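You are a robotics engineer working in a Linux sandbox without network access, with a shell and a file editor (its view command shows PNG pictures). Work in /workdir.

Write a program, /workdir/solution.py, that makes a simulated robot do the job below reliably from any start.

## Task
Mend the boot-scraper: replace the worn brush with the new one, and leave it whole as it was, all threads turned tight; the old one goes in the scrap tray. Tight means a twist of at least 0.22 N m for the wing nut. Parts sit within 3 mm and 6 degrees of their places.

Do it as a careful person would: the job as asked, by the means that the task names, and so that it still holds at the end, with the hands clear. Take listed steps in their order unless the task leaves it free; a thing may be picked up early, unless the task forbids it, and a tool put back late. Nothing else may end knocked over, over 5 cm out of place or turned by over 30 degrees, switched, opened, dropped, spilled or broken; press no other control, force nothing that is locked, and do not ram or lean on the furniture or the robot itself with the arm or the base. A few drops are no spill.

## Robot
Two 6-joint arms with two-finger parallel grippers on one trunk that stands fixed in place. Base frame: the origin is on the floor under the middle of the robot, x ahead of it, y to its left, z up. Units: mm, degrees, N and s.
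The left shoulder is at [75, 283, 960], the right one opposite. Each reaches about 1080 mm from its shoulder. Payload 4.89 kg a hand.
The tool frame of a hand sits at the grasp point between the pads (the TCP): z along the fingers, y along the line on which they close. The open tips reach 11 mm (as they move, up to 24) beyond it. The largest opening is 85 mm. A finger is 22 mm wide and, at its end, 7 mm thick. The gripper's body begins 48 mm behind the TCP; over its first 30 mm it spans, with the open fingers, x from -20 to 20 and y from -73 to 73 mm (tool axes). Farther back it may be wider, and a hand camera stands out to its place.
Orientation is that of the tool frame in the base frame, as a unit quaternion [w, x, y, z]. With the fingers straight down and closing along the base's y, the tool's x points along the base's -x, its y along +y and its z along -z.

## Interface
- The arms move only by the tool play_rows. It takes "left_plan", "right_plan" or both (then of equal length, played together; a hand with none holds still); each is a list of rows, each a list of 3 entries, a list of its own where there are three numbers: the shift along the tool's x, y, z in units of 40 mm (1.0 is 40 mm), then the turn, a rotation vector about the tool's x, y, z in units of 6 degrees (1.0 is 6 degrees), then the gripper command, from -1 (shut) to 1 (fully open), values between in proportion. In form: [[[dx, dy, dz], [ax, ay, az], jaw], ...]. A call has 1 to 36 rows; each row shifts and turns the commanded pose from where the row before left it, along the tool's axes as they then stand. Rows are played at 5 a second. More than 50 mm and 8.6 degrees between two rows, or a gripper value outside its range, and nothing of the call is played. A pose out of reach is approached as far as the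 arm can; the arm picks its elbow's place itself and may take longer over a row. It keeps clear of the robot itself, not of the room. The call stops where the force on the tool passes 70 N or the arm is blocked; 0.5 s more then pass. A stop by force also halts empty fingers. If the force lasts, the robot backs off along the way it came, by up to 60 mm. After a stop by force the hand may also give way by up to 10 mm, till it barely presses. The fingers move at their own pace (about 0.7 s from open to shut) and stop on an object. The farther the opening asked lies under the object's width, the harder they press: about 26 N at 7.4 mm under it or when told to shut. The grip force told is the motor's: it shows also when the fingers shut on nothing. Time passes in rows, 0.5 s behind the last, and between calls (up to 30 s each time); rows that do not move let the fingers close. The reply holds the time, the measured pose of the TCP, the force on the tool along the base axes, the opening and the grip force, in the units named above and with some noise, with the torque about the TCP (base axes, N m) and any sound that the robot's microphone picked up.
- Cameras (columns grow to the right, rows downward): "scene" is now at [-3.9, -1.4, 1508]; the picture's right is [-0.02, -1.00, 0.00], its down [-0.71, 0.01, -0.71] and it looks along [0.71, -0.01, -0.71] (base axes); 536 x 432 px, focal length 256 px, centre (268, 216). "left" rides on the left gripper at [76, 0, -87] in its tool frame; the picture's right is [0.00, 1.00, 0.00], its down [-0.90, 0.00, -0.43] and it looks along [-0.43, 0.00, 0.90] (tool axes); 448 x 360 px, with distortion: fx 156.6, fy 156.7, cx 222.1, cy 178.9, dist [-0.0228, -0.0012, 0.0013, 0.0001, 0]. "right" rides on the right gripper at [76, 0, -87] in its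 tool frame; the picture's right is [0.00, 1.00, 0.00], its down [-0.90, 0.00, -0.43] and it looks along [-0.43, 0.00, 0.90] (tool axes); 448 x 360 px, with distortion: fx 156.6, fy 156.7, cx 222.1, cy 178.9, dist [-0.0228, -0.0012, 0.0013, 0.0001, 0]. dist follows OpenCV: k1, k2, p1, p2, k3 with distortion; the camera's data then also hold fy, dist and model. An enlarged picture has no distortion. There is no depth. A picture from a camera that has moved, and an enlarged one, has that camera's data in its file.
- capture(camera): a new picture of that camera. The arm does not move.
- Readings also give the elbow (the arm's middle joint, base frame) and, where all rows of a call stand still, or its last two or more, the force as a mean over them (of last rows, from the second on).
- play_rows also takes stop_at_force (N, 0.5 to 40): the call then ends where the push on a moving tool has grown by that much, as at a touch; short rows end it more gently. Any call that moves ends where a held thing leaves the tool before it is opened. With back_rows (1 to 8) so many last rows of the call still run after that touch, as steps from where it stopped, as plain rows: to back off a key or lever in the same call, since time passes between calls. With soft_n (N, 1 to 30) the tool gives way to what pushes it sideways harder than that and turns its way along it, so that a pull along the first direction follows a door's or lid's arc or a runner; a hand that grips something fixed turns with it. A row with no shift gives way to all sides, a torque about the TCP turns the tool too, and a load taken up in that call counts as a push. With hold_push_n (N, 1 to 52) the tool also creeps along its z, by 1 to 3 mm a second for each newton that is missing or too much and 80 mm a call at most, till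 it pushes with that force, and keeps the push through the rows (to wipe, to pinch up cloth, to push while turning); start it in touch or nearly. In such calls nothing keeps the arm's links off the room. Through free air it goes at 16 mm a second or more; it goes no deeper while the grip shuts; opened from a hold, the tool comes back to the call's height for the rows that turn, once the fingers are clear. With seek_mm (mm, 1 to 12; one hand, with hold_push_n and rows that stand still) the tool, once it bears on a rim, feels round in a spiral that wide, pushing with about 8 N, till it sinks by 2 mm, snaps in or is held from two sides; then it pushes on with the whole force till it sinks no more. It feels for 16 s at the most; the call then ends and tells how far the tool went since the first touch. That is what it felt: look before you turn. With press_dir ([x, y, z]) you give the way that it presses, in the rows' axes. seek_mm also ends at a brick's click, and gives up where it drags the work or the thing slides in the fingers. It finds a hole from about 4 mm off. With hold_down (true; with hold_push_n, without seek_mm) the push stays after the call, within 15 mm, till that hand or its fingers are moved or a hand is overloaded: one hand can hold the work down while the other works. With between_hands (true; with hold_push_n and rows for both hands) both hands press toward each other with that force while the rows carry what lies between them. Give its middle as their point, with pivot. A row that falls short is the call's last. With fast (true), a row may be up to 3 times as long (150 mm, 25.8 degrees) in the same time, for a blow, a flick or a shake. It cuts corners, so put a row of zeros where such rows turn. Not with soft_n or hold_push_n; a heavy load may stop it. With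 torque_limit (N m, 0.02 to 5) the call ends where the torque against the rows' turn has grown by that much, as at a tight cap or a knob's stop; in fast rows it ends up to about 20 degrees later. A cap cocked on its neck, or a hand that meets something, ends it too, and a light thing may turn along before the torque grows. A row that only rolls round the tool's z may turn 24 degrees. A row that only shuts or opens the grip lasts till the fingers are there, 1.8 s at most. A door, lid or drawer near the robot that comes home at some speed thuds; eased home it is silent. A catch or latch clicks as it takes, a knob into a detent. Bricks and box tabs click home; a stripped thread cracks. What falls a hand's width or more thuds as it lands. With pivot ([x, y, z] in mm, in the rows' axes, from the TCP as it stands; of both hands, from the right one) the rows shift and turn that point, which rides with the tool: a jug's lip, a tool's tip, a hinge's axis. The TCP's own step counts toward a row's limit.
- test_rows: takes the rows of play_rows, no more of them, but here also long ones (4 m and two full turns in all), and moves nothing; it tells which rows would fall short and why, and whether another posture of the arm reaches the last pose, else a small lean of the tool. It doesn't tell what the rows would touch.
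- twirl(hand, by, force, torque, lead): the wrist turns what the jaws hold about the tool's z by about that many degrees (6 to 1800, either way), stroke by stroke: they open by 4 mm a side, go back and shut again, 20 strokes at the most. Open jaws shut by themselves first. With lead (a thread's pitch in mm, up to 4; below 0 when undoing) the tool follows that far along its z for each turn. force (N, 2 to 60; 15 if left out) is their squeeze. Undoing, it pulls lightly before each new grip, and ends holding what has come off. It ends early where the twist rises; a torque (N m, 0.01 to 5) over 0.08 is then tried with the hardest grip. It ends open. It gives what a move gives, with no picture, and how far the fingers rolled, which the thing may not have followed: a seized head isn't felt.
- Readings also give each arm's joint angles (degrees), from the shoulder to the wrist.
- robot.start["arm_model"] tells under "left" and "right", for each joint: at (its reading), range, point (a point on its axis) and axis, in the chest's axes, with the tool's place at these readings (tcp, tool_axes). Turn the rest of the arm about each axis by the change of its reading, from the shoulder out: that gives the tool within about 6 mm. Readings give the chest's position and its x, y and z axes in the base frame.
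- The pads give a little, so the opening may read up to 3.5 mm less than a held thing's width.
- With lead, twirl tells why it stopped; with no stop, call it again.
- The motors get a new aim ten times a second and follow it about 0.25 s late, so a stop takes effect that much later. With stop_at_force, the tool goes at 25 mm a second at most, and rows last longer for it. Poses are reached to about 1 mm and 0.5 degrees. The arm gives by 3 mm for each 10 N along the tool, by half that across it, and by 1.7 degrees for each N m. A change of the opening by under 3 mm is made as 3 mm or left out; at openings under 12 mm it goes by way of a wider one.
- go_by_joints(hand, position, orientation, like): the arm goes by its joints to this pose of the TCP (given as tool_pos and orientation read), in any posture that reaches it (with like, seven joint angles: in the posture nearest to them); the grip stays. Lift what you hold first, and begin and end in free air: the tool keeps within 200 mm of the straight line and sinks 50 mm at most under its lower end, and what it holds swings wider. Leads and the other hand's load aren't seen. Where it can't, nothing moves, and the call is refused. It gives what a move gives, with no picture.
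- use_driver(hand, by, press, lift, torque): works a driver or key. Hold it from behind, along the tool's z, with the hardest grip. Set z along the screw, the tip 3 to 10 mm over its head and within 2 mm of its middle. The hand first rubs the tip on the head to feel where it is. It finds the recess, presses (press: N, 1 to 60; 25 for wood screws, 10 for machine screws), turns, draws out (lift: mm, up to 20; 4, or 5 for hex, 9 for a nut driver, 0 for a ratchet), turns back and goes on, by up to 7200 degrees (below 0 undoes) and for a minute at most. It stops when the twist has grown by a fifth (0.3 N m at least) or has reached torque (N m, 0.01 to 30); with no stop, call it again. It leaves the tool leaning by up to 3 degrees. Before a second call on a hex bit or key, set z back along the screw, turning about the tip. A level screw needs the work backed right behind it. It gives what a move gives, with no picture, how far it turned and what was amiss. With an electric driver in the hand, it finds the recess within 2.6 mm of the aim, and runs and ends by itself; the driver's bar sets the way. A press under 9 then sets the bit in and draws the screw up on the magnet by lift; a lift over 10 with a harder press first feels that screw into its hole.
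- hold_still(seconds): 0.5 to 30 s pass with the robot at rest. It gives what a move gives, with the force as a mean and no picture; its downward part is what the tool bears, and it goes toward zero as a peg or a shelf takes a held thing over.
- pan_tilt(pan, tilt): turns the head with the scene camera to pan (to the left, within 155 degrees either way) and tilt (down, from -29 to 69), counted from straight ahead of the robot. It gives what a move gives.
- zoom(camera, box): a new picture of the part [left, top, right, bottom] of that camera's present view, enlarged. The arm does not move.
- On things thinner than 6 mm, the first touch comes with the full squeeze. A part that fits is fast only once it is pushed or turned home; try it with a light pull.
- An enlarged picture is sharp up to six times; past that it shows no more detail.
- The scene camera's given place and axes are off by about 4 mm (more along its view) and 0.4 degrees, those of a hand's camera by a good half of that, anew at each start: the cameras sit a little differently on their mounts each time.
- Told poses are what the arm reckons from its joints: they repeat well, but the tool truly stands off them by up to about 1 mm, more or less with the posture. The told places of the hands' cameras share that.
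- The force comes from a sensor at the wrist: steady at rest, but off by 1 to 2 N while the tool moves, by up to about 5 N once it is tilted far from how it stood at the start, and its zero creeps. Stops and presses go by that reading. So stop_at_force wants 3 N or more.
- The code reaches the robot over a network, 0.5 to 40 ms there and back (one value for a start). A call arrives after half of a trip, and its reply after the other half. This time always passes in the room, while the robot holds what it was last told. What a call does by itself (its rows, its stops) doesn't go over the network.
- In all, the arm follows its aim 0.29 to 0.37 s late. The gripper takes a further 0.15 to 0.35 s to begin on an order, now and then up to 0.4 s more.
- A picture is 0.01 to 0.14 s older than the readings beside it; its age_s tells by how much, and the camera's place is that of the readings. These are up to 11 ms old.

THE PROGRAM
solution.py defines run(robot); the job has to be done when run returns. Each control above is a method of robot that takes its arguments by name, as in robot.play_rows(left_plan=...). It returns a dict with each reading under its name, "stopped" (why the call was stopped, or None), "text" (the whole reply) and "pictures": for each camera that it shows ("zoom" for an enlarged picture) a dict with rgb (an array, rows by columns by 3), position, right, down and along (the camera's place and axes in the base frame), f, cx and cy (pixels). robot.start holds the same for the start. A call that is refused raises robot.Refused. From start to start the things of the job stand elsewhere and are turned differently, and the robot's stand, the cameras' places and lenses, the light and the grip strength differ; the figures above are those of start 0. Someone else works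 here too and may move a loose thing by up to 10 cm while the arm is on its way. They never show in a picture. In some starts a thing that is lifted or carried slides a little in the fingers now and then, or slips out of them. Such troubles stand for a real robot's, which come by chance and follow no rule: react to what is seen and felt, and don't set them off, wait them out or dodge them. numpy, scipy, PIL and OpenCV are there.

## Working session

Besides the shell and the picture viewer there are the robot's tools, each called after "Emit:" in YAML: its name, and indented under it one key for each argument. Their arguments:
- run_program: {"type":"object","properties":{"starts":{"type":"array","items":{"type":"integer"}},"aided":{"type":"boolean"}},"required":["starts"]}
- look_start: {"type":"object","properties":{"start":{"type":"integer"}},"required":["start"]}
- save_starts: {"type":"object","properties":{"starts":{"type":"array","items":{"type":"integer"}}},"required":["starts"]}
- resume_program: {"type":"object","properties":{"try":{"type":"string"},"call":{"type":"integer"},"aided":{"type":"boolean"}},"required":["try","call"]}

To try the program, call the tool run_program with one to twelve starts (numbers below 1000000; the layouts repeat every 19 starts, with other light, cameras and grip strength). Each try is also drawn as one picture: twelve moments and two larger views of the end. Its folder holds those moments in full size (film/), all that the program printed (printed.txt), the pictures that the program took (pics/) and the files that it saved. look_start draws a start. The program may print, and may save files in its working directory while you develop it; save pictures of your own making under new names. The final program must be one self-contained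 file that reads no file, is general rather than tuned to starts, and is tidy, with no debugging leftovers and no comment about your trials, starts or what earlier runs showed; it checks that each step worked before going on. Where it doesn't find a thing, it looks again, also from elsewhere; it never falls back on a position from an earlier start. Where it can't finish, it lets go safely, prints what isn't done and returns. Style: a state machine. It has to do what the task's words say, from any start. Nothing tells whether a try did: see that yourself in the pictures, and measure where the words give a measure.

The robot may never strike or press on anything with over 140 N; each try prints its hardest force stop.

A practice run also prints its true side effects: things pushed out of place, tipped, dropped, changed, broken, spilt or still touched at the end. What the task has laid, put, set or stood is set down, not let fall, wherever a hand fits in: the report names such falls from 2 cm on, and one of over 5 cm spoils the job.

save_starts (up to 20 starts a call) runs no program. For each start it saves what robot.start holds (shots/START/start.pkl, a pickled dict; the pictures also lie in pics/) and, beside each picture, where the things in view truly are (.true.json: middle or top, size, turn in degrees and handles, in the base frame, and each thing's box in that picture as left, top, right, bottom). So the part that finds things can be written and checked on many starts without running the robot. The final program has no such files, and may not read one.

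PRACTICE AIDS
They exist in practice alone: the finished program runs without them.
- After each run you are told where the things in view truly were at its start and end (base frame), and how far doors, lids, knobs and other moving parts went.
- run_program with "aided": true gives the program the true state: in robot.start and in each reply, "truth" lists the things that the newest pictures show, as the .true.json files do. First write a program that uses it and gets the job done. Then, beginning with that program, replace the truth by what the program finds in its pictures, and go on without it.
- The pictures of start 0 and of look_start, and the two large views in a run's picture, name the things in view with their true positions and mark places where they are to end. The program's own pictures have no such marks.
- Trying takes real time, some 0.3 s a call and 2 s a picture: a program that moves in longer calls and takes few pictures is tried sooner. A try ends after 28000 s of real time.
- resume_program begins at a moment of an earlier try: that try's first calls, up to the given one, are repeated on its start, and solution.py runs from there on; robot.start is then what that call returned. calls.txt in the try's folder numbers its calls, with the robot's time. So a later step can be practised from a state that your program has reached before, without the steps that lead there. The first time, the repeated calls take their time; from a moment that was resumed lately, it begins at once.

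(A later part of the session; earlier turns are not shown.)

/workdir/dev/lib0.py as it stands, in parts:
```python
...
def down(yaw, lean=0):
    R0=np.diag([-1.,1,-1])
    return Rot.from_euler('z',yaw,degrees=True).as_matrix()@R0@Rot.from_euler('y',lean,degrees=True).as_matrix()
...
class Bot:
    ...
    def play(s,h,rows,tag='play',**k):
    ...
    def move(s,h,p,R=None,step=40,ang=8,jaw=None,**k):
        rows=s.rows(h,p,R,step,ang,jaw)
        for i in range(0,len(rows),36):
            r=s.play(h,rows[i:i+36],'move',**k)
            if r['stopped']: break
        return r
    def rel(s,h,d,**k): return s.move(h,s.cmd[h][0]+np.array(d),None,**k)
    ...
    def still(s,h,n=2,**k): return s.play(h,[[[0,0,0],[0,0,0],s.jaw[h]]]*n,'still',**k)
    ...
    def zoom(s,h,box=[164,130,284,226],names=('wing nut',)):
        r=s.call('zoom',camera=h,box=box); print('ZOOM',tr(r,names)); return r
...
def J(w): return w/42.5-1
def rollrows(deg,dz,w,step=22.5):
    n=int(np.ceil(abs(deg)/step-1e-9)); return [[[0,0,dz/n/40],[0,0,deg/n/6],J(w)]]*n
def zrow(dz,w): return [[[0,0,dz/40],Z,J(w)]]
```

Emit:
resume_program:
  try: "006_start0"
  call: 23
  aided: true

```text
start 0: the program ran to its end; ended at 153 s after 56 calls; force stops 0; side effects: boots nut0 is still touched; picture: runs/008_start0/film.png
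truly, at the start (base frame, mm): new brush middle [709.0, -288.0, 761.0], turned 103.0 degrees; side brush middle [785.0, 193.0, 805.0], turned -90.0 degrees; side brush middle [785.0, 7.0, 805.0], turned 90.0 degrees; wing nut middle [785.0, 205.0, 851.0], turned -90.0 degrees; wing nut middle [785.0, -5.0, 851.0], turned -90.0 degrees; worn brush middle [785.0, 100.0, 773.0], turned -90.0 degrees; boots scrap top [805.0, 400.0, 744.0], turned 0.0 degrees; scrap tray middle [805.0, 400.0, 755.0], turned 0.0 degrees
truly, at the end (base frame, mm): new brush middle [709.0, -288.0, 761.0], turned 103.0 degrees; side brush middle [786.0, 194.0, 805.0], turned -90.0 degrees; side brush middle [785.0, 8.0, 805.0], turned 90.0 degrees; wing nut middle [789.0, 205.0, 868.0], turned 48.0 degrees; wing nut middle [785.0, -4.0, 851.0], turned -90.0 degrees; worn brush middle [786.0, 101.0, 773.0], turned -90.0 degrees; boots scrap top [805.0, 400.0, 744.0], turned 0.0 degrees; boot-scraper base middle [773.0, 101.0, 793.0], turned -90.0 degrees; scrap tray middle [805.0, 400.0, 755.0], turned 0.0 degrees; leaflet middle [981.0, -13.0, 873.0], turned -96.0 degrees
7 885. ] e [-0.99  0.8  -2.3 ] [0.   0.16 0.3 ] F [-0.8, -1.9, -0.8] T [0.27, -0.11, -0.02] w 40.0 25.9 j6 141.0  [] 2.4
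ZOOM [('wing nut', [785.0, 207.0, 867.0], 48.0, 0), ('wing nut', [785.0, -4.0, 851.0], -90.0, 0)]
===== 0 -2.5
move t 132.4 p [783.9 202.9 878.2] e [-1.1  0.6 -1.8] [ 0.16 -0.    0.  ] F [0.1, -1.3, 0.4] T [0.18, 0.01, 0.01] w 40.0 25.7 j6 96.5  [] 2.4
move t 133.9 p [783.8 202.8 876.5] e [-1.2  0.5  8.5] [0.08 0.08 0.08] F [0.0, -1.3, 1.0] T [0.17, 0.0, 0.0] w 40.0 25.2 j6 96.6 stopped in row 5 (left hand): the force on the tool changed by as much [] 2.5
play t 136.3 p [783.6 203.2 876.4] e [-0.2  0.4  0.5] [-0.08 -0.24 -0.08] F [-1.0, -0.9, 4.8] T [0.19, 0.04, 0.02] w 40.0 25.7 j6 -83.5  [] 6.1
play t 137.6 p [783.6 203.2 879.4] e [ 0.01  0.   -2.  ] [-0.    0.    0.08] F [-0.1, -1.3, -0.1] T [0.18, 0.0, -0.02] w 40.0 25.8 j6 -83.4  [] 2.1
ZOOM [('wing nut', [784.0, 203.0, 861.0], -176.0, 0), ('wing nut', [785.0, -4.0, 851.0], -90.0, 0)]
play t 140.4 p [783.9 203.1 878.7] e [ 0.31 -0.1  -1.7 ] [0.21 0.07 0.08] F [0.1, -1.0, 0.2] T [0.14, 0.02, 0.0] w 40.0 26.0 j6 141.6  [] 3.7
move t 141.8 p [784.2 203.2 886.6] e [ 0.61  0.   -1.8 ] [ 0.21  0.07 -0.03] F [-0.2, -1.5, -0.1] T [0.2, -0.02, -0.01] w 40.0 26.1 j6 141.5  [] 1.6
ZOOM [('wing nut', [784.0, 203.0, 868.0], 48.0, 0), ('wing nut', [785.0, -4.0, 851.0], -90.0, 0)]
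===== 3.5 0
move t 143.7 p [788.8 204.5 878.6] e [ 0.3 -0.3 -1.4] [0.16 0.49 0.08] F [-0.3, -1.0, 0.3] T [0.13, -0.05, 0.01] w 40.0 26.1 j6 96.5  [] 2.5
move t 145.2 p [788.7 204.4 876.3] e [ 0.2 -0.4  8.3] [0.24 0.41 0.16] F [-0.1, -1.6, 0.7] T [0.22, -0.02, 0.0] w 40.0 25.8 j6 96.6 stopped in row 5 (left hand): the force on the tool changed by as much [] 3.2
play t 147.7 p [789.  204.  876.3] e [ 0.3 -0.4  0.6] [-0.41 -0.41 -0.32] F [-1.1, -1.9, 4.1] T [0.07, 0.06, 0.02] w 40.0 25.5 j6 -83.8  [] 6.7
play t 148.9 p [789.4 204.1 879.3] e [ 0.4   0.09 -2.  ] [ 0.49 -0.    0.32] F [-0.3, -1.0, 0.1] T [0.14, -0.04, 0.0] w 40.0 25.6 j6 -83.3  [] 2.1
ZOOM [('wing nut', [789.0, 204.0, 861.0], -176.0, 1), ('wing nut', [785.0, -4.0, 851.0], -90.0, 0)]
play t 151.7 p [789.2 204.6 877.7] e [ 0.2   0.59 -2.6 ] [0.21 0.11 0.24] F [0.0, -1.6, 0.3] T [0.24, 0.01, 0.0] w 40.0 26.3 j6 141.4  [] 4.6
move t 153.2 p [788.9 204.6 886.2] e [-0.1   0.59 -2.1 ] [0.21 0.11 0.13] F [-0.3, -1.2, 0.3] T [0.15, -0.04, 0.0] w 40.0 25.9 j6 141.3  [] 2.5
ZOOM [('wing nut', [789.0, 205.0, 868.0], 48.0, 0), ('wing nut', [785.0, -4.0, 851.0], -90.0, 0)]
```

```bash
cd /workdir; cat $(ls -d runs/* | tail -1)/printed.txt | cut -c1-220
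```

```text
===== 0 0
move t 75.3 p [785.2 204.8 880.2] e [0.2 0.  0.2] [0.   0.   0.32] F [-0.1, -1.5, 0.0] T [0.21, -0.02, 0.01] w 40.0 25.9 j6 96.6  [] 1.0
move t 77.3 p [784.9 204.5 874.4] e [-0.1 -0.3  6.4] [0.   0.   0.32] F [-0.1, -1.2, 0.5] T [0.14, -0.03, -0.01] w 40.0 26.0 j6 96.6 stopped in row 8 (left hand): the force on the tool changed by as much [] 3.7
play t 79.8 p [784.9 205.1 873.8] e [0.  0.6 0. ] [ 0.    0.   -0.24] F [-0.3, -1.3, 4.8] T [0.2, 0.08, 0.03] w 40.0 26.5 j6 -83.6  [] 6.0
play t 81.0 p [784.9 205.1 873.8] e [ 0.  0. -5.] [ 0.    0.   -0.08] F [0.4, -1.6, -7.5] T [0.18, 0.03, -0.03] w 40.0 26.0 j6 -83.7  [] 2.9
ZOOM [('wing nut', [785.0, 205.0, 857.0], -178.0, 0), ('wing nut', [785.0, -5.0, 851.0], -90.0, 0)]
play t 83.9 p [785.3 204.9 876.1] e [ 0.4 -0.2 -1.7] [-0.04 -0.11 -0.  ] F [-0.2, -0.8, -0.2] T [0.13, -0.03, 0.0] w 40.0 25.2 j6 141.4  [] 6.5
move t 85.3 p [785.2 204.6 883.7] e [ 0.3 -0.5 -2.1] [-0.04 -0.11 -0.11] F [-0.2, -1.5, -0.5] T [0.22, -0.02, -0.01] w 40.0 25.3 j6 141.3  [] 2.3
ZOOM [('wing nut', [785.0, 205.0, 867.0], 47.0, 0), ('wing nut', [785.0, -5.0, 851.0], -90.0, 0)]
===== 1 0
move t 87.1 p [786.  204.6 878.1] e [ 0.  -0.2 -1.9] [0.   0.   0.16] F [-0.1, -1.2, -0.3] T [0.14, 0.0, 0.0] w 40.0 26.0 j6 96.6  [] 2.7
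move t 88.4 p [785.4 204.7 875.4] e [-0.6 -0.1  7.4] [0.   0.16 0.32] F [-2.2, -0.3, -0.5] T [0.06, 0.05, 0.02] w 40.0 26.0 j6 96.7 stopped in row 4 (left hand): the force on the tool changed by as much [] 2.4
play t 91.0 p [785.4 205.4 874.8] e [ 0.   0.7 -0. ] [ 0.08 -0.08 -0.24] F [-5.7, 1.9, 3.5] T [0.2, -0.01, 0.0] w 40.0 26.1 j6 -83.6  [] 6.0
play t 92.2 p [785.4 205.4 874.8] e [-0.01  0.01 -5.  ] [0.16 0.   0.08] F [-3.4, 1.2, -5.9] T [0.25, -0.07, 0.0] w 40.0 25.3 j6 -83.5  [] 2.6
ZOOM [('wing nut', [785.0, 205.0, 857.0], -177.0, 0), ('wing nut', [785.0, -5.0, 851.0], -90.0, 0)]
play t 95.1 p [786.5 204.7 876.8] e [ 1.09 -0.69 -2.  ] [-0.34 -0.1  -0.26] F [-1.5, -0.7, -0.1] T [0.15, 0.03, -0.01] w 40.0 26.0 j6 141.2  [] 6.4
move t 96.5 p [787.  204.5 884.8] e [ 1.59 -0.89 -2.  ] [-0.34 -0.1  -0.26] F [-0.4, -0.9, -0.4] T [0.12, -0.06, -0.01] w 40.0 26.3 j6 141.1  [] 2.3
ZOOM [('wing nut', [786.0, 205.0, 866.0], 48.0, 3), ('wing nut', [785.0, -5.0, 851.0], -90.0, 0)]
===== 1.7 0
move t 98.3 p [787.8 204.5 878.4] e [ 1.1 -0.3 -1.6] [-0.24  0.08  0.16] F [0.0, -1.1, 0.3] T [0.15, 0.01, 0.01] w 40.0 25.6 j6 96.4  [] 2.6
move t 99.7 p [786.8 204.7 875.6] e [ 0.1 -0.1  7.6] [-0.16  0.16  0.32] F [-0.1, -1.1, 0.6] T [0.17, 0.04, 0.02] w 40.0 25.9 j6 96.5 stopped in row 4 (left hand): the force on the tool changed by as much [] 2.7
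play t 102.2 p [786.9 205.7 874.9] e [ 0.1  1.  -0.1] [ 0.49 -0.16 -0.  ] F [-3.7, 4.7, 2.5] T [0.12, -0.02, 0.05] w 40.0 25.9 j6 -83.3  [] 5.8
play t 103.4 p [786.9 205.7 874.9] e [-0.    0.03 -5.  ] [0. 0. 0.] F [-2.3, 4.2, -6.7] T [0.12, -0.13, 0.02] w 40.0 26.0 j6 -83.3  [] 2.9
ZOOM [('wing nut', [787.0, 205.0, 857.0], -177.0, 0), ('wing nut', [785.0, -5.0, 851.0], -90.0, 0)]
play t 106.2 p [787.9 204.1 877.7] e [ 1.   -1.58 -1.2 ] [-0.32  0.   -0.35] F [-0.1, -1.5, 0.0] T [0.23, 0.0, 0.0] w 40.0 26.3 j6 141.4  [] 6.1
move t 107.7 p [787.6 204.  885.5] e [ 0.7  -1.68 -1.4 ] [-0.26 -0.15 -0.35] F [-0.2, -1.8, -0.3] T [0.24, -0.01, 0.01] w 40.0 25.6 j6 141.2  [] 1.9
ZOOM [('wing nut', [787.0, 205.0, 867.0], 48.0, 0), ('wing nut', [785.0, -5.0, 851.0], -90.0, 0)]
===== 2.5 0
move t 109.5 p [788.8 202.9 878.7] e [ 1.3 -1.9 -1.3] [-0.32  0.   -0.16] F [0.2, -0.8, -0.8] T [0.12, 0.03, 0.01] w 40.0 25.8 j6 96.2  [] 2.6
move t 111.2 p [788.7 202.9 876.4] e [ 1.2 -1.9  8.4] [-0.32  0.    0.  ] F [0.1, -1.5, 0.2] T [0.21, -0.01, 0.01] w 40.0 25.4 j6 96.4 stopped in row 6 (left hand): the force on the tool changed by as much [] 3.4
play t 113.7 p [788.3 202.8 876.3] e [-0.4 -0.1  0.5] [-0.24  0.08 -0.16] F [0.8, -2.0, 2.4] T [0.23, 0.06, 0.01] w 40.0 26.7 j6 -83.9  [] 5.5
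play t 114.9 p [788.2 202.9 880.1] e [-0.11  0.05 -1.2 ] [0. 0. 0.] F [-0.1, -0.9, -0.4] T [0.13, -0.02, 0.0] w 40.0 25.6 j6 -83.9  [] 2.2
ZOOM [('wing nut', [788.0, 202.0, 862.0], -177.0, 0), ('wing nut', [785.0, -5.0, 851.0], -90.0, 0)]
play t 117.7 p [788.3 202.5 878.8] e [-0.01 -0.34 -1.5 ] [ 0.37 -0.25 -0.23] F [0.3, -1.1, 0.1] T [0.15, 0.05, -0.01] w 40.0 25.6 j6 141.0  [] 4.9
move t 119.1 p [788.4 202.6 886.3] e [ 0.09 -0.24 -2.  ] [ 0.37 -0.25 -0.38] F [-0.2, -1.0, -0.2] T [0.13, -0.02, -0.01] w 40.0 25.9 j6 140.9  [] 2.3
ZOOM [('wing nut', [788.0, 203.0, 868.0], 47.0, 1), ('wing nut', [785.0, -5.0, 851.0], -90.0, 0)]
===== 0 1.7
move t 121.0 p [785.3 207.1 878.2] e [ 0.3  0.6 -1.8] [ 0.24 -0.08  0.  ] F [0.3, -1.5, 0.1] T [0.21, 0.03, 0.02] w 40.0 25.4 j6 96.2  [] 2.8
move t 122.5 p [785.3 206.9 876.2] e [0.3 0.4 8.2] [ 0.24 -0.08  0.16] F [-0.5, -0.9, 1.5] T [0.14, -0.06, 0.01] w 40.0 26.1 j6 96.3 stopped in row 5 (left hand): the force on the tool changed by as much [] 3.2
play t 125.1 p [786.2 205.9 875.3] e [ 0.9 -1.  -0.3] [-0.24 -0.08 -0.49] F [3.7, -3.7, 4.2] T [0.22, 0.1, 0.04] w 40.0 25.5 j6 -84.1  [] 6.1
play t 126.3 p [786.2 206.  875.4] e [ 0.01  0.1  -4.9 ] [-0.08 -0.08 -0.  ] F [6.2, -4.5, -5.6] T [0.14, 0.02, 0.02] w 40.0 25.3 j6 -84.1  [] 2.5
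ZOOM [('wing nut', [786.0, 206.0, 857.0], -177.0, 0), ('wing nut', [785.0, -4.0, 851.0], -90.0, 0)]
play t 129.2 p [785.9 206.3 877.1] e [-0.29  0.4  -2.2 ] [-0.24 -0.11 -0.07] F [5.3, -4.6, -0.8] T [0.2, -0.07, 0.01] w 40.0 26.0 j6 140.8  [] 6.4
move t 130.6 p [785.2 206.7 885. ] e [-0.99  0.8  -2.3 ] [0.   0.16 0.3 ] F [-0.8, -1.9, -0.8] T [0.27, -0.11, -0.02] w 40.0 25.9 j6 141.0  [] 2.4
ZOOM [('wing nut', [785.0, 207.0, 867.0], 48.0, 0), ('wing nut', [785.0, -4.0, 851.0], -90.0, 0)]
===== 0 -2.5
move t 132.4 p [783.9 202.9 878.2] e [-1.1  0.6 -1.8] [ 0.16 -0.    0.  ] F [0.1, -1.3, 0.4] T [0.18, 0.01, 0.01] w 40.0 25.7 j6 96.5  [] 2.4
move t 133.9 p [783.8 202.8 876.5] e [-1.2  0.5  8.5] [0.08 0.08 0.08] F [0.0, -1.3, 1.0] T [0.17, 0.0, 0.0] w 40.0 25.2 j6 96.6 stopped in row 5 (left hand): the force on the tool changed by as much [] 2.5
play t 136.3 p [783.6 203.2 876.4] e [-0.2  0.4  0.5] [-0.08 -0.24 -0.08] F [-1.0, -0.9, 4.8] T [0.19, 0.04, 0.02] w 40.0 25.7 j6 -83.5  [] 6.1
play t 137.6 p [783.6 203.2 879.4] e [ 0.01  0.   -2.  ] [-0.    0.    0.08] F [-0.1, -1.3, -0.1] T [0.18, 0.0, -0.02] w 40.0 25.8 j6 -83.4  [] 2.1
ZOOM [('wing nut', [784.0, 203.0, 861.0], -176.0, 0), ('wing nut', [785.0, -4.0, 851.0], -90.0, 0)]
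play t 140.4 p [783.9 203.1 878.7] e [ 0.31 -0.1  -1.7 ] [0.21 0.07 0.08] F [0.1, -1.0, 0.2] T [0.14, 0.02, 0.0] w 40.0 26.0 j6 141.6  [] 3.7
move t 141.8 p [784.2 203.2 886.6] e [ 0.61  0.   -1.8 ] [ 0.21  0.07 -0.03] F [-0.2, -1.5, -0.1] T [0.2, -0.02, -0.01] w 40.0 26.1 j6 141.5  [] 1.6
ZOOM [('wing nut', [784.0, 203.0, 868.0], 48.0, 0), ('wing nut', [785.0, -4.0, 851.0], -90.0, 0)]
===== 3.5 0
move t 143.7 p [788.8 204.5 878.6] e [ 0.3 -0.3 -1.4] [0.16 0.49 0.08] F [-0.3, -1.0, 0.3] T [0.13, -0.05, 0.01] w 40.0 26.1 j6 96.5  [] 2.5
move t 145.2 p [788.7 204.4 876.3] e [ 0.2 -0.4  8.3] [0.24 0.41 0.16] F [-0.1, -1.6, 0.7] T [0.22, -0.02, 0.0] w 40.0 25.8 j6 96.6 stopped in row 5 (left hand): the force on the tool changed by as much [] 3.2
play t 147.7 p [789.  204.  876.3] e [ 0.3 -0.4  0.6] [-0.41 -0.41 -0.32] F [-1.1, -1.9, 4.1] T [0.07, 0.06, 0.02] w 40.0 25.5 j6 -83.8  [] 6.7
play t 148.9 p [789.4 204.1 879.3] e [ 0.4   0.09 -2.  ] [ 0.49 -0.    0.32] F [-0.3, -1.0, 0.1] T [0.14, -0.04, 0.0] w 40.0 25.6 j6 -83.3  [] 2.1
ZOOM [('wing nut', [789.0, 204.0, 861.0], -176.0, 1), ('wing nut', [785.0, -4.0, 851.0], -90.0, 0)]
play t 151.7 p [789.2 204.6 877.7] e [ 0.2   0.59 -2.6 ] [0.21 0.11 0.24] F [0.0, -1.6, 0.3] T [0.24, 0.01, 0.0] w 40.0 26.3 j6 141.4  [] 4.6
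move t 153.2 p [788.9 204.6 886.2] e [-0.1   0.59 -2.1 ] [0.21 0.11 0.13] F [-0.3, -1.2, 0.3] T [0.15, -0.04, 0.0] w 40.0 25.9 j6 141.3  [] 2.5
ZOOM [('wing nut', [789.0, 205.0, 868.0], 48.0, 0), ('wing nut', [785.0, -4.0, 851.0], -90.0, 0)]
```

```bash
cd /workdir; cat dev/lib0.py > solution.py; cat >> solution.py <<'E'
def run(robot):
    b=Bot(robot); h='left'; b.jaw[h]=J(25)
    b.move(h,[785,204.8,880],down(90))
    b.rel(h,[0,0,-12],step=1,stop_at_force=3)
    b.play(h,rollrows(180,0.6,25),hold_push_n=4)
    b.play(h,zrow(-2,25))
    for i in range(8):
        r=b.play(h,zrow(0,50)+rollrows(-180,0,50)+zrow(0,25)+rollrows(180,.625,25))
    b.zoom(h)
    r=b.play(h,zrow(0,50)+rollrows(-180,0,50)+zrow(0,25))
    r=b.play(h,rollrows(180,.625,25,10),torque_limit=0.1)
    r=b.play(h,zrow(0,50)+rollrows(-180,0,50)+zrow(0,25))
    b.zoom(h)
    for i in range(36):
        r=b.play(h,rollrows(5,0,25)+zrow(0,25)*3)
    b.zoom(h)
E
```

```text
(no output)
```

Emit:
resume_program:
  try: "006_start0"
  call: 23
  aided: true

```text
start 0: the program ran to its end; ended at 189 s after 54 calls; force stops 0; side effects: boots nut0 is still touched; picture: runs/009_start0/film.png
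truly, at the start (base frame, mm): new brush middle [709.0, -288.0, 761.0], turned 103.0 degrees; side brush middle [785.0, 193.0, 805.0], turned -90.0 degrees; side brush middle [785.0, 7.0, 805.0], turned 90.0 degrees; wing nut middle [785.0, 205.0, 851.0], turned -90.0 degrees; wing nut middle [785.0, -5.0, 851.0], turned -90.0 degrees; worn brush middle [785.0, 100.0, 773.0], turned -90.0 degrees; boots scrap top [805.0, 400.0, 744.0], turned 0.0 degrees; scrap tray middle [805.0, 400.0, 755.0], turned 0.0 degrees
truly, at the end (base frame, mm): new brush middle [709.0, -288.0, 761.0], turned 103.0 degrees; side brush middle [785.0, 194.0, 805.0], turned -90.0 degrees; side brush middle [785.0, 7.0, 805.0], turned 90.0 degrees; wing nut middle [785.0, 205.0, 851.0], turned -46.0 degrees; wing nut middle [785.0, -5.0, 851.0], turned -90.0 degrees; worn brush middle [785.0, 100.0, 773.0], turned -90.0 degrees; boots scrap top [805.0, 400.0, 744.0], turned 0.0 degrees; boot-scraper base middle [772.0, 100.0, 793.0], turned -90.0 degrees; scrap tray middle [805.0, 400.0, 755.0], turned 0.0 degrees; leaflet middle [981.0, -13.0, 873.0], turned -96.0 degrees
] e [ 0.  -0.2  0. ] [-0.01  0.01  0.17] F [0.3, -1.1, 0.4] T [0.16, 0.05, -0.01] w 25.3 0.0 j6 -3.6  [] 1.1
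play t 167.6 p [785.5 204.2 867.8] e [ 0.  -0.2  0. ] [-0.02  0.02  0.23] F [-0.3, -1.2, 0.2] T [0.15, -0.06, 0.01] w 25.3 0.1 j6 -8.6  [] 1.2
play t 169.0 p [785.5 204.2 867.9] e [ 0.  -0.2  0.1] [-0.01  0.15 -0.11] F [-0.5, -0.7, 0.0] T [0.1, -0.05, 0.02] w 25.3 0.1 j6 -13.8  [] 1.1
play t 170.4 p [785.5 204.2 867.9] e [ 0.  -0.2  0.1] [-0.01  0.16 -0.03] F [0.0, -1.1, 0.2] T [0.12, 0.01, -0.01] w 25.3 0.1 j6 -18.8  [] 1.2
play t 171.9 p [785.5 204.2 868. ] e [ 0.  -0.2  0.2] [-0.01  0.17  0.14] F [-0.3, -1.3, 0.6] T [0.19, -0.04, 0.01] w 25.3 0.1 j6 -23.6  [] 1.2
play t 173.3 p [785.5 204.2 868. ] e [ 0.  -0.2  0.2] [-0.01  0.18  0.02] F [0.6, -1.3, 0.6] T [0.18, 0.08, 0.02] w 25.3 0.1 j6 -28.8  [] 1.5
play t 174.7 p [785.5 204.2 868. ] e [ 0.  -0.2  0.2] [-0.02  0.19  0.17] F [-0.8, -1.3, 0.2] T [0.19, -0.11, 0.02] w 25.3 0.1 j6 -33.6  [] 1.2
play t 176.1 p [785.5 204.1 868. ] e [ 0.  -0.3  0.2] [-0.02  0.2   0.23] F [-0.6, -1.3, 0.4] T [0.19, -0.09, -0.01] w 25.3 0.1 j6 -38.6  [] 1.2
play t 177.6 p [785.5 204.1 868. ] e [ 0.  -0.3  0.2] [-0.02  0.21  0.24] F [0.2, -1.5, 0.3] T [0.2, 0.02, -0.01] w 25.3 0.1 j6 -43.5  [] 1.2
play t 179.0 p [785.5 204.1 868. ] e [ 0.  -0.3  0.2] [-0.02  0.22  0.02] F [0.4, -0.7, 0.4] T [0.09, 0.05, 0.01] w 25.3 0.1 j6 -48.9  [] 1.2
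play t 180.4 p [785.5 204.1 868. ] e [ 0.  -0.3  0.2] [-0.02  0.23  0.04] F [-0.3, -0.9, 0.3] T [0.12, -0.03, 0.0] w 25.3 0.1 j6 -53.7  [] 1.2
play t 181.8 p [785.5 204.2 868.1] e [ 0.  -0.2  0.3] [-0.1  -0.11  0.11] F [-0.6, -1.2, 0.6] T [0.17, -0.09, 0.0] w 25.3 0.0 j6 -58.6  [] 1.2
play t 183.2 p [785.5 204.1 868.1] e [ 0.  -0.3  0.3] [-0.05  0.   -0.01] F [0.2, -1.1, 0.6] T [0.14, 0.04, 0.01] w 25.3 0.1 j6 -63.7  [] 1.4
play t 184.7 p [785.5 204.2 868.1] e [ 0.  -0.2  0.3] [-0.06  0.02  0.25] F [-0.3, -1.4, 0.0] T [0.2, -0.04, -0.02] w 25.3 0.1 j6 -68.6  [] 1.1
play t 186.1 p [785.5 204.1 868.1] e [ 0.  -0.3  0.3] [-0.16  0.1  -0.14] F [-0.3, -1.6, -0.1] T [0.23, -0.03, 0.01] w 25.3 0.0 j6 -73.8  [] 1.1
play t 187.5 p [785.5 204.2 868.2] e [ 0.  -0.2  0.4] [-0.16  0.12  0.15] F [-0.2, -1.1, 0.6] T [0.16, -0.04, 0.0] w 25.3 0.2 j6 -78.7  [] 2.2
play t 188.9 p [785.4 204.2 868.2] e [-0.1 -0.2  0.4] [-0.17  0.14  0.12] F [-0.2, -1.0, -0.1] T [0.17, 0.04, 0.14] w 26.4 2.0 j6 -83.7  [] 3.0
ZOOM [('wing nut', [785.0, 205.0, 851.0], -46.0, 0), ('wing nut', [785.0, -5.0, 851.0], -90.0, 0)]
```

```bash
cd /workdir; cat $(ls -d runs/* | tail -1)/printed.txt | cut -c1-220
```

```text
move t 75.3 p [785.2 204.8 880.2] e [0.2 0.  0.2] [0.   0.   0.32] F [-0.1, -1.5, 0.0] T [0.21, -0.02, 0.01] w 40.0 25.9 j6 96.6  [] 1.4
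move t 77.3 p [784.9 204.5 874.4] e [-0.1 -0.3  6.4] [0.   0.   0.32] F [-0.1, -1.2, 0.5] T [0.14, -0.03, -0.01] w 40.0 26.0 j6 96.6 stopped in row 8 (left hand): the force on the tool changed by as much [] 5.0
play t 79.8 p [784.9 205.1 873.8] e [0.  0.6 0. ] [ 0.    0.   -0.24] F [-0.3, -1.3, 4.8] T [0.2, 0.08, 0.03] w 40.0 26.5 j6 -83.6  [] 7.6
play t 80.6 p [784.9 205.1 873.8] e [ 0.  0. -2.] [ 0.    0.   -0.08] F [0.3, -1.4, 0.8] T [0.2, 0.03, -0.02] w 40.0 25.9 j6 -83.7  [] 2.3
play t 86.2 p [784.9 204.6 873.4] e [ 0.   -0.5  -1.77] [-0.16 -0.16 -0.08] F [-1.2, -0.9, 1.0] T [0.1, -0.09, 0.02] w 40.0 25.6 j6 -83.7  [] 10.5
play t 91.7 p [785.  204.9 872.7] e [ 0.1  -0.2  -1.85] [-0.08 -0.08 -0.08] F [0.3, -0.8, 0.3] T [0.13, 0.01, 0.04] w 40.0 25.8 j6 -83.7  [] 9.1
play t 97.1 p [785.  204.5 872. ] e [ 0.1  -0.6  -1.92] [ 0.08 -0.08  0.08] F [-0.4, -1.1, 0.3] T [0.13, 0.04, 0.04] w 40.0 25.6 j6 -83.4  [] 9.8
play t 102.5 p [785.1 204.3 870.9] e [ 0.2 -0.8 -2.4] [ 0.    0.   -0.08] F [-0.3, -0.8, 0.4] T [0.11, 0.01, 0.03] w 40.0 25.8 j6 -83.6  [] 10.2
play t 107.9 p [784.7 205.3 870.7] e [-0.2   0.2  -1.97] [ 0.   -0.32  0.08] F [0.2, -0.5, 2.2] T [0.12, 0.02, 0.05] w 40.0 26.1 j6 -83.5  [] 10.9
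play t 113.5 p [785.2 204.7 869.7] e [ 0.3  -0.4  -2.35] [-0.08 -0.08 -0.08] F [-0.6, -1.3, 2.5] T [0.19, -0.01, 0.03] w 40.0 25.5 j6 -83.7  [] 9.8
play t 119.2 p [785.1 205.  868.9] e [ 0.2  -0.1  -2.52] [ 0.   -0.16 -0.08] F [0.1, -1.1, 0.4] T [0.16, -0.05, 0.03] w 40.0 25.4 j6 -83.6  [] 10.1
play t 124.8 p [784.9 204.8 868. ] e [ 0.  -0.3 -2.8] [-0.    0.16 -0.08] F [-0.2, -1.3, 3.2] T [0.2, -0.04, 0.03] w 40.0 25.3 j6 -83.7  [] 9.7
ZOOM [('wing nut', [785.0, 205.0, 852.0], -178.0, 0), ('wing nut', [785.0, -5.0, 851.0], -90.0, 0)]
play t 128.8 p [784.9 204.7 867.4] e [ 0.  -0.4 -3.4] [ 0.16  0.   -0.08] F [-0.3, -2.0, 0.9] T [0.28, 0.02, 0.01] w 40.0 25.8 j6 96.4  [] 4.8
play t 133.4 p [784.9 204.9 866.6] e [ 0.   -0.2  -3.58] [-0.16 -0.    0.08] F [-0.7, -0.7, 0.4] T [0.09, -0.07, 0.06] w 40.0 25.6 j6 -83.5  [] 10.4
play t 137.3 p [785.  204.7 867.7] e [ 0.1  -0.4  -2.48] [0.24 0.24 0.08] F [-0.2, -1.1, 0.3] T [0.17, 0.1, 0.01] w 40.0 26.0 j6 96.6  [] 5.0
ZOOM [('wing nut', [785.0, 205.0, 851.0], 2.0, 0), ('wing nut', [785.0, -5.0, 851.0], -90.0, 0)]
play t 138.7 p [785.  204.7 867.7] e [ 0.1  -0.4  -2.48] [0.17 0.15 0.3 ] F [-0.1, -1.1, 0.5] T [0.15, 0.01, 0.02] w 40.0 26.4 j6 91.7  [] 2.9
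play t 140.1 p [785.  204.7 867.7] e [ 0.1  -0.4  -2.48] [ 0.26  0.22 -0.06] F [0.1, -1.5, 0.5] T [0.22, 0.01, 0.02] w 40.0 25.8 j6 86.5  [] 3.2
play t 141.6 p [785.  204.8 867.7] e [ 0.1  -0.3  -2.48] [0.02 0.16 0.13] F [0.1, -1.5, 0.2] T [0.22, 0.0, 0.04] w 40.0 25.4 j6 81.5  [] 3.4
play t 143.0 p [785.  204.7 867.7] e [ 0.1  -0.4  -2.48] [0.03 0.16 0.29] F [-0.5, -0.5, -0.2] T [0.08, -0.07, 0.01] w 40.0 26.2 j6 76.7  [] 3.1
play t 144.4 p [785.  204.7 867.7] e [ 0.1  -0.4  -2.48] [0.03 0.16 0.01] F [-0.6, -1.2, 0.8] T [0.17, -0.09, 0.02] w 40.0 25.8 j6 71.4  [] 3.0
play t 145.8 p [785.  204.7 867.6] e [ 0.1  -0.4  -2.58] [0.04 0.16 0.18] F [-1.0, -1.1, 1.2] T [0.12, -0.04, 0.03] w 40.0 25.8 j6 66.7  [] 3.4
play t 147.2 p [785.  204.7 867.6] e [ 0.1  -0.4  -2.58] [0.15 0.21 0.2 ] F [0.3, -1.3, 0.4] T [0.27, 0.15, 0.05] w 40.0 25.6 j6 61.6  [] 3.6
play t 148.7 p [785.  204.7 867.6] e [ 0.1  -0.4  -2.58] [ 0.16  0.2  -0.03] F [2.1, -1.2, 0.2] T [0.25, 0.17, 0.02] w 40.0 25.9 j6 56.5  [] 3.2
play t 150.1 p [785.  204.7 867.6] e [ 0.1  -0.4  -2.58] [0.17 0.19 0.31] F [0.0, -0.8, 0.3] T [0.28, 0.13, 0.09] w 40.0 25.4 j6 51.8  [] 2.9
play t 151.5 p [785.  204.7 867.6] e [ 0.1  -0.4  -2.58] [0.18 0.19 0.31] F [-1.2, -0.4, 1.1] T [0.08, 0.04, 0.19] w 40.0 25.5 j6 46.8  [] 2.8
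play t 152.9 p [785.  204.7 867.6] e [ 0.1  -0.4  -2.58] [0.11 0.03 0.3 ] F [-0.7, -0.3, 1.2] T [0.13, 0.14, 0.21] w 40.0 25.7 j6 41.8  [] 3.0
play t 154.3 p [785.1 204.7 867.6] e [ 0.2  -0.4  -2.58] [0.11 0.03 0.66] F [1.4, -1.6, 0.6] T [0.35, 0.1, 0.14] w 40.0 26.2 j6 37.0  [] 3.2
play t 155.8 p [785.1 204.7 867.6] e [ 0.2  -0.4  -2.58] [0.22 0.05 0.46] F [0.0, -0.9, 0.4] T [-0.07, -0.09, 0.17] w 40.0 25.5 j6 31.9  [] 3.4
play t 157.2 p [785.2 204.7 867.5] e [ 0.3  -0.4  -2.68] [ 0.13 -0.09  0.07] F [0.1, -1.4, 0.7] T [0.35, 0.03, 0.07] w 39.7 25.7 j6 26.5  [] 2.8
play t 158.6 p [785.2 204.7 867.5] e [ 0.3  -0.4  -2.68] [ 0.13 -0.1   0.09] F [-0.4, -1.5, 0.0] T [0.01, -0.18, -0.04] w 39.2 25.7 j6 21.5  [] 2.9
play t 160.0 p [785.2 204.6 867.6] e [ 0.3  -0.5  -2.58] [ 0.24 -0.09  0.25] F [-0.1, -1.6, 0.1] T [0.06, -0.15, -0.09] w 38.4 26.1 j6 16.6  [] 2.9
play t 161.5 p [785.2 204.6 867.6] e [ 0.3  -0.5  -2.58] [ 0.12 -0.11 -0.15] F [-0.9, -0.4, 1.2] T [0.07, 0.0, -0.09] w 37.1 25.9 j6 11.3  [] 3.0
play t 162.9 p [785.2 204.6 867.7] e [ 0.3  -0.5  -2.48] [ 0.11 -0.11 -0.2 ] F [0.0, -0.9, 0.3] T [0.0, -0.15, -0.27] w 35.5 24.7 j6 6.2  [] 3.0
play t 164.8 p [785.5 204.4 867.8] e [ 0.6  -0.7  -2.38] [-0.24 -0.22 -0.12] F [0.4, -1.3, 0.6] T [0.17, 0.04, 0.0] w 25.3 0.0 j6 1.2 stopped in row 4 (left hand): the held thing left the tool; the comman [] 3.7
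play t 166.2 p [785.5 204.2 867.8] e [ 0.  -0.2  0. ] [-0.01  0.01  0.17] F [0.3, -1.1, 0.4] T [0.16, 0.05, -0.01] w 25.3 0.0 j6 -3.6  [] 1.1
play t 167.6 p [785.5 204.2 867.8] e [ 0.  -0.2  0. ] [-0.02  0.02  0.23] F [-0.3, -1.2, 0.2] T [0.15, -0.06, 0.01] w 25.3 0.1 j6 -8.6  [] 1.2
play t 169.0 p [785.5 204.2 867.9] e [ 0.  -0.2  0.1] [-0.01  0.15 -0.11] F [-0.5, -0.7, 0.0] T [0.1, -0.05, 0.02] w 25.3 0.1 j6 -13.8  [] 1.1
play t 170.4 p [785.5 204.2 867.9] e [ 0.  -0.2  0.1] [-0.01  0.16 -0.03] F [0.0, -1.1, 0.2] T [0.12, 0.01, -0.01] w 25.3 0.1 j6 -18.8  [] 1.2
play t 171.9 p [785.5 204.2 868. ] e [ 0.  -0.2  0.2] [-0.01  0.17  0.14] F [-0.3, -1.3, 0.6] T [0.19, -0.04, 0.01] w 25.3 0.1 j6 -23.6  [] 1.2
play t 173.3 p [785.5 204.2 868. ] e [ 0.  -0.2  0.2] [-0.01  0.18  0.02] F [0.6, -1.3, 0.6] T [0.18, 0.08, 0.02] w 25.3 0.1 j6 -28.8  [] 1.5
play t 174.7 p [785.5 204.2 868. ] e [ 0.  -0.2  0.2] [-0.02  0.19  0.17] F [-0.8, -1.3, 0.2] T [0.19, -0.11, 0.02] w 25.3 0.1 j6 -33.6  [] 1.2
play t 176.1 p [785.5 204.1 868. ] e [ 0.  -0.3  0.2] [-0.02  0.2   0.23] F [-0.6, -1.3, 0.4] T [0.19, -0.09, -0.01] w 25.3 0.1 j6 -38.6  [] 1.2
play t 177.6 p [785.5 204.1 868. ] e [ 0.  -0.3  0.2] [-0.02  0.21  0.24] F [0.2, -1.5, 0.3] T [0.2, 0.02, -0.01] w 25.3 0.1 j6 -43.5  [] 1.2
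play t 179.0 p [785.5 204.1 868. ] e [ 0.  -0.3  0.2] [-0.02  0.22  0.02] F [0.4, -0.7, 0.4] T [0.09, 0.05, 0.01] w 25.3 0.1 j6 -48.9  [] 1.2
play t 180.4 p [785.5 204.1 868. ] e [ 0.  -0.3  0.2] [-0.02  0.23  0.04] F [-0.3, -0.9, 0.3] T [0.12, -0.03, 0.0] w 25.3 0.1 j6 -53.7  [] 1.2
play t 181.8 p [785.5 204.2 868.1] e [ 0.  -0.2  0.3] [-0.1  -0.11  0.11] F [-0.6, -1.2, 0.6] T [0.17, -0.09, 0.0] w 25.3 0.0 j6 -58.6  [] 1.2
play t 183.2 p [785.5 204.1 868.1] e [ 0.  -0.3  0.3] [-0.05  0.   -0.01] F [0.2, -1.1, 0.6] T [0.14, 0.04, 0.01] w 25.3 0.1 j6 -63.7  [] 1.4
play t 184.7 p [785.5 204.2 868.1] e [ 0.  -0.2  0.3] [-0.06  0.02  0.25] F [-0.3, -1.4, 0.0] T [0.2, -0.04, -0.02] w 25.3 0.1 j6 -68.6  [] 1.1
play t 186.1 p [785.5 204.1 868.1] e [ 0.  -0.3  0.3] [-0.16  0.1  -0.14] F [-0.3, -1.6, -0.1] T [0.23, -0.03, 0.01] w 25.3 0.0 j6 -73.8  [] 1.1
play t 187.5 p [785.5 204.2 868.2] e [ 0.  -0.2  0.4] [-0.16  0.12  0.15] F [-0.2, -1.1, 0.6] T [0.16, -0.04, 0.0] w 25.3 0.2 j6 -78.7  [] 2.2
play t 188.9 p [785.4 204.2 868.2] e [-0.1 -0.2  0.4] [-0.17  0.14  0.12] F [-0.2, -1.0, -0.1] T [0.17, 0.04, 0.14] w 26.4 2.0 j6 -83.7  [] 3.0
ZOOM [('wing nut', [785.0, 205.0, 851.0], -46.0, 0), ('wing nut', [785.0, -5.0, 851.0], -90.0, 0)]
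```

```bash
cd /workdir; sed -n 1,22p runs/009_start0/calls.txt; cat dev/lib0.py > solution.py; cat >> solution.py <<'E'
def run(robot):
    b=Bot(robot); h='left'; b.jaw[h]=J(25)
    b.play(h,rollrows(60,0,25,4),torque_limit=0.1)
    b.still(h,3)
    b.zoom(h)
    b.play(h,zrow(0,50)+rollrows(-90,0,50)+zrow(0,0))
    b.zoom(h)
    for i in range(30):
        r=b.play(h,rollrows(3,0,0)+zrow(0,0)*3)
        if i%5==4: b.zoom(h)
    b.zoom(h)
E
```

```text
1 2.4 s play_rows
2 3.8 s play_rows
3 5.2 s play_rows
4 6.1 s play_rows
5 6.9 s play_rows
6 7.7 s play_rows
7 8.5 s play_rows
8 9.3 s play_rows
9 11.2 s play_rows
10 17.4 s play_rows
11 23.6 s play_rows
12 29.8 s play_rows
13 35.9 s play_rows
14 41.9 s play_rows
15 47.7 s play_rows
16 53.7 s play_rows
17 59.9 s play_rows
18 66.0 s play_rows
19 72.0 s play_rows
20 72.0 s zoom
21 73.4 s play_rows
22 73.4 s zoom
```

```bash
cd /workdir; sed -n 34,43p runs/009_start0/calls.txt
```

```text
34 119.2 s play_rows
35 124.8 s play_rows
36 124.8 s zoom
37 128.8 s play_rows
38 133.4 s play_rows
39 137.3 s play_rows
40 137.3 s zoom
41 138.7 s play_rows
42 140.1 s play_rows
43 141.6 s play_rows
```

Emit:
resume_program:
  try: "009_start0"
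  call: 39
  aided: true

```text
start 0: the program ran to its end; ended at 188 s after 42 calls; force stops 0; side effects: boots nut0 is still touched; picture: runs/010_start0/film.png
truly, at the start (base frame, mm): new brush middle [709.0, -288.0, 761.0], turned 103.0 degrees; side brush middle [785.0, 193.0, 805.0], turned -90.0 degrees; side brush middle [785.0, 7.0, 805.0], turned 90.0 degrees; wing nut middle [785.0, 205.0, 851.0], turned -90.0 degrees; wing nut middle [785.0, -5.0, 851.0], turned -90.0 degrees; worn brush middle [785.0, 100.0, 773.0], turned -90.0 degrees; boots scrap top [805.0, 400.0, 744.0], turned 0.0 degrees; scrap tray middle [805.0, 400.0, 755.0], turned 0.0 degrees
truly, at the end (base frame, mm): new brush middle [709.0, -288.0, 761.0], turned 103.0 degrees; side brush middle [785.0, 194.0, 805.0], turned -90.0 degrees; side brush middle [785.0, 7.0, 805.0], turned 90.0 degrees; wing nut middle [785.0, 205.0, 851.0], turned -94.0 degrees; wing nut middle [785.0, -5.0, 851.0], turned -90.0 degrees; worn brush middle [785.0, 100.0, 773.0], turned -90.0 degrees; boots scrap top [805.0, 400.0, 744.0], turned 0.0 degrees; boot-scraper base middle [773.0, 100.0, 793.0], turned -90.0 degrees; scrap tray middle [805.0, 400.0, 755.0], turned 0.0 degrees; leaflet middle [981.0, -13.0, 873.0], turned -96.0 degrees
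 [ 0.  -0.1  0. ] [-0.08 -0.12  1.07] F [0.8, -1.3, 0.3] T [0.23, 0.01, 0.26] w 15.7 25.7 j6 97.3  [] 3.6
play t 169.7 p [785.  204.9 867.4] e [ 0.  -0.1  0. ] [-0.08 -0.12  1.15] F [-0.8, -1.6, 0.9] T [0.09, -0.09, 0.4] w 15.7 26.2 j6 94.3  [] 3.6
play t 171.1 p [785.  204.9 867.4] e [ 0.  -0.1  0. ] [-0.08 -0.12  1.15] F [0.1, -1.5, 0.3] T [0.04, -0.19, 0.38] w 16.0 25.8 j6 91.4  [] 3.5
play t 172.6 p [785.  204.9 867.4] e [ 0.  -0.1  0. ] [-0.07 -0.13  1.23] F [0.9, -2.1, 0.4] T [0.41, 0.1, 0.45] w 16.0 25.9 j6 88.6  [] 3.5
play t 174.0 p [785.  204.9 867.4] e [ 0.  -0.1  0. ] [-0.07 -0.13  1.23] F [-1.4, -0.9, 1.4] T [0.23, -0.02, 0.57] w 16.0 25.4 j6 85.6  [] 3.9
ZOOM [('wing nut', [785.0, 205.0, 851.0], -72.0, 0), ('wing nut', [785.0, -5.0, 851.0], -90.0, 0)]
play t 175.4 p [785.  204.9 867.4] e [ 0.  -0.1  0. ] [-0.07 -0.13  1.45] F [0.5, -1.5, 0.4] T [-0.17, -0.16, 0.54] w 16.3 26.1 j6 82.7  [] 3.7
play t 176.8 p [785.  204.9 867.4] e [ 0.  -0.1  0. ] [-0.07 -0.13  1.43] F [-0.4, -1.4, 1.2] T [0.5, 0.12, 0.67] w 16.3 25.5 j6 79.7  [] 3.5
play t 178.2 p [785.  204.9 867.4] e [ 0.  -0.1  0. ] [-0.07 -0.14  1.56] F [-0.3, -0.8, 0.0] T [-0.23, -0.1, 0.68] w 16.8 26.1 j6 76.9  [] 3.5
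play t 179.7 p [785.  204.9 867.4] e [ 0.  -0.1  0. ] [-0.06 -0.14  1.67] F [-0.8, -0.7, 1.1] T [0.13, 0.01, 0.75] w 16.8 25.3 j6 74.0  [] 3.8
play t 181.1 p [785.  204.9 867.4] e [ 0.  -0.1  0. ] [-0.06 -0.14  2.03] F [0.5, -1.6, 0.5] T [0.49, 0.14, 0.77] w 16.8 25.1 j6 71.2  [] 3.5
ZOOM [('wing nut', [785.0, 205.0, 851.0], -85.0, 0), ('wing nut', [785.0, -5.0, 851.0], -90.0, 0)]
play t 182.5 p [785.  204.9 867.4] e [ 0.  -0.1  0. ] [-0.06 -0.14  1.95] F [-0.2, -1.2, 0.8] T [0.41, 0.02, 0.83] w 17.3 26.2 j6 68.2  [] 3.1
play t 183.9 p [785.  205.2 867.3] e [ 0.   0.2 -0.1] [-0.26 -0.25  1.76] F [-0.5, -0.4, 0.0] T [0.47, -0.03, 0.83] w 18.4 25.8 j6 65.0  [] 3.4
play t 185.4 p [785.  205.2 867.2] e [ 0.   0.2 -0.2] [-0.11 -0.3   1.89] F [-0.4, -1.9, 0.7] T [0.5, -0.01, 0.84] w 19.2 25.4 j6 62.1  [] 3.3
play t 186.8 p [785.  205.1 867.1] e [ 0.   0.1 -0.3] [-0.11 -0.3   2.07] F [0.4, -2.9, 0.7] T [0.21, 0.02, 0.86] w 20.0 25.4 j6 59.3  [] 3.2
play t 188.2 p [785. 205. 867.] e [ 0.   0.  -0.4] [-0.11 -0.31  1.9 ] F [0.0, -1.9, 0.5] T [-0.15, -0.01, 0.9] w 20.3 25.7 j6 56.2  [] 3.2
ZOOM [('wing nut', [785.0, 205.0, 851.0], -94.0, 0), ('wing nut', [785.0, -5.0, 851.0], -90.0, 0)]
ZOOM [('wing nut', [785.0, 205.0, 851.0], -94.0, 0), ('wing nut', [785.0, -5.0, 851.0], -90.0, 0)]
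```

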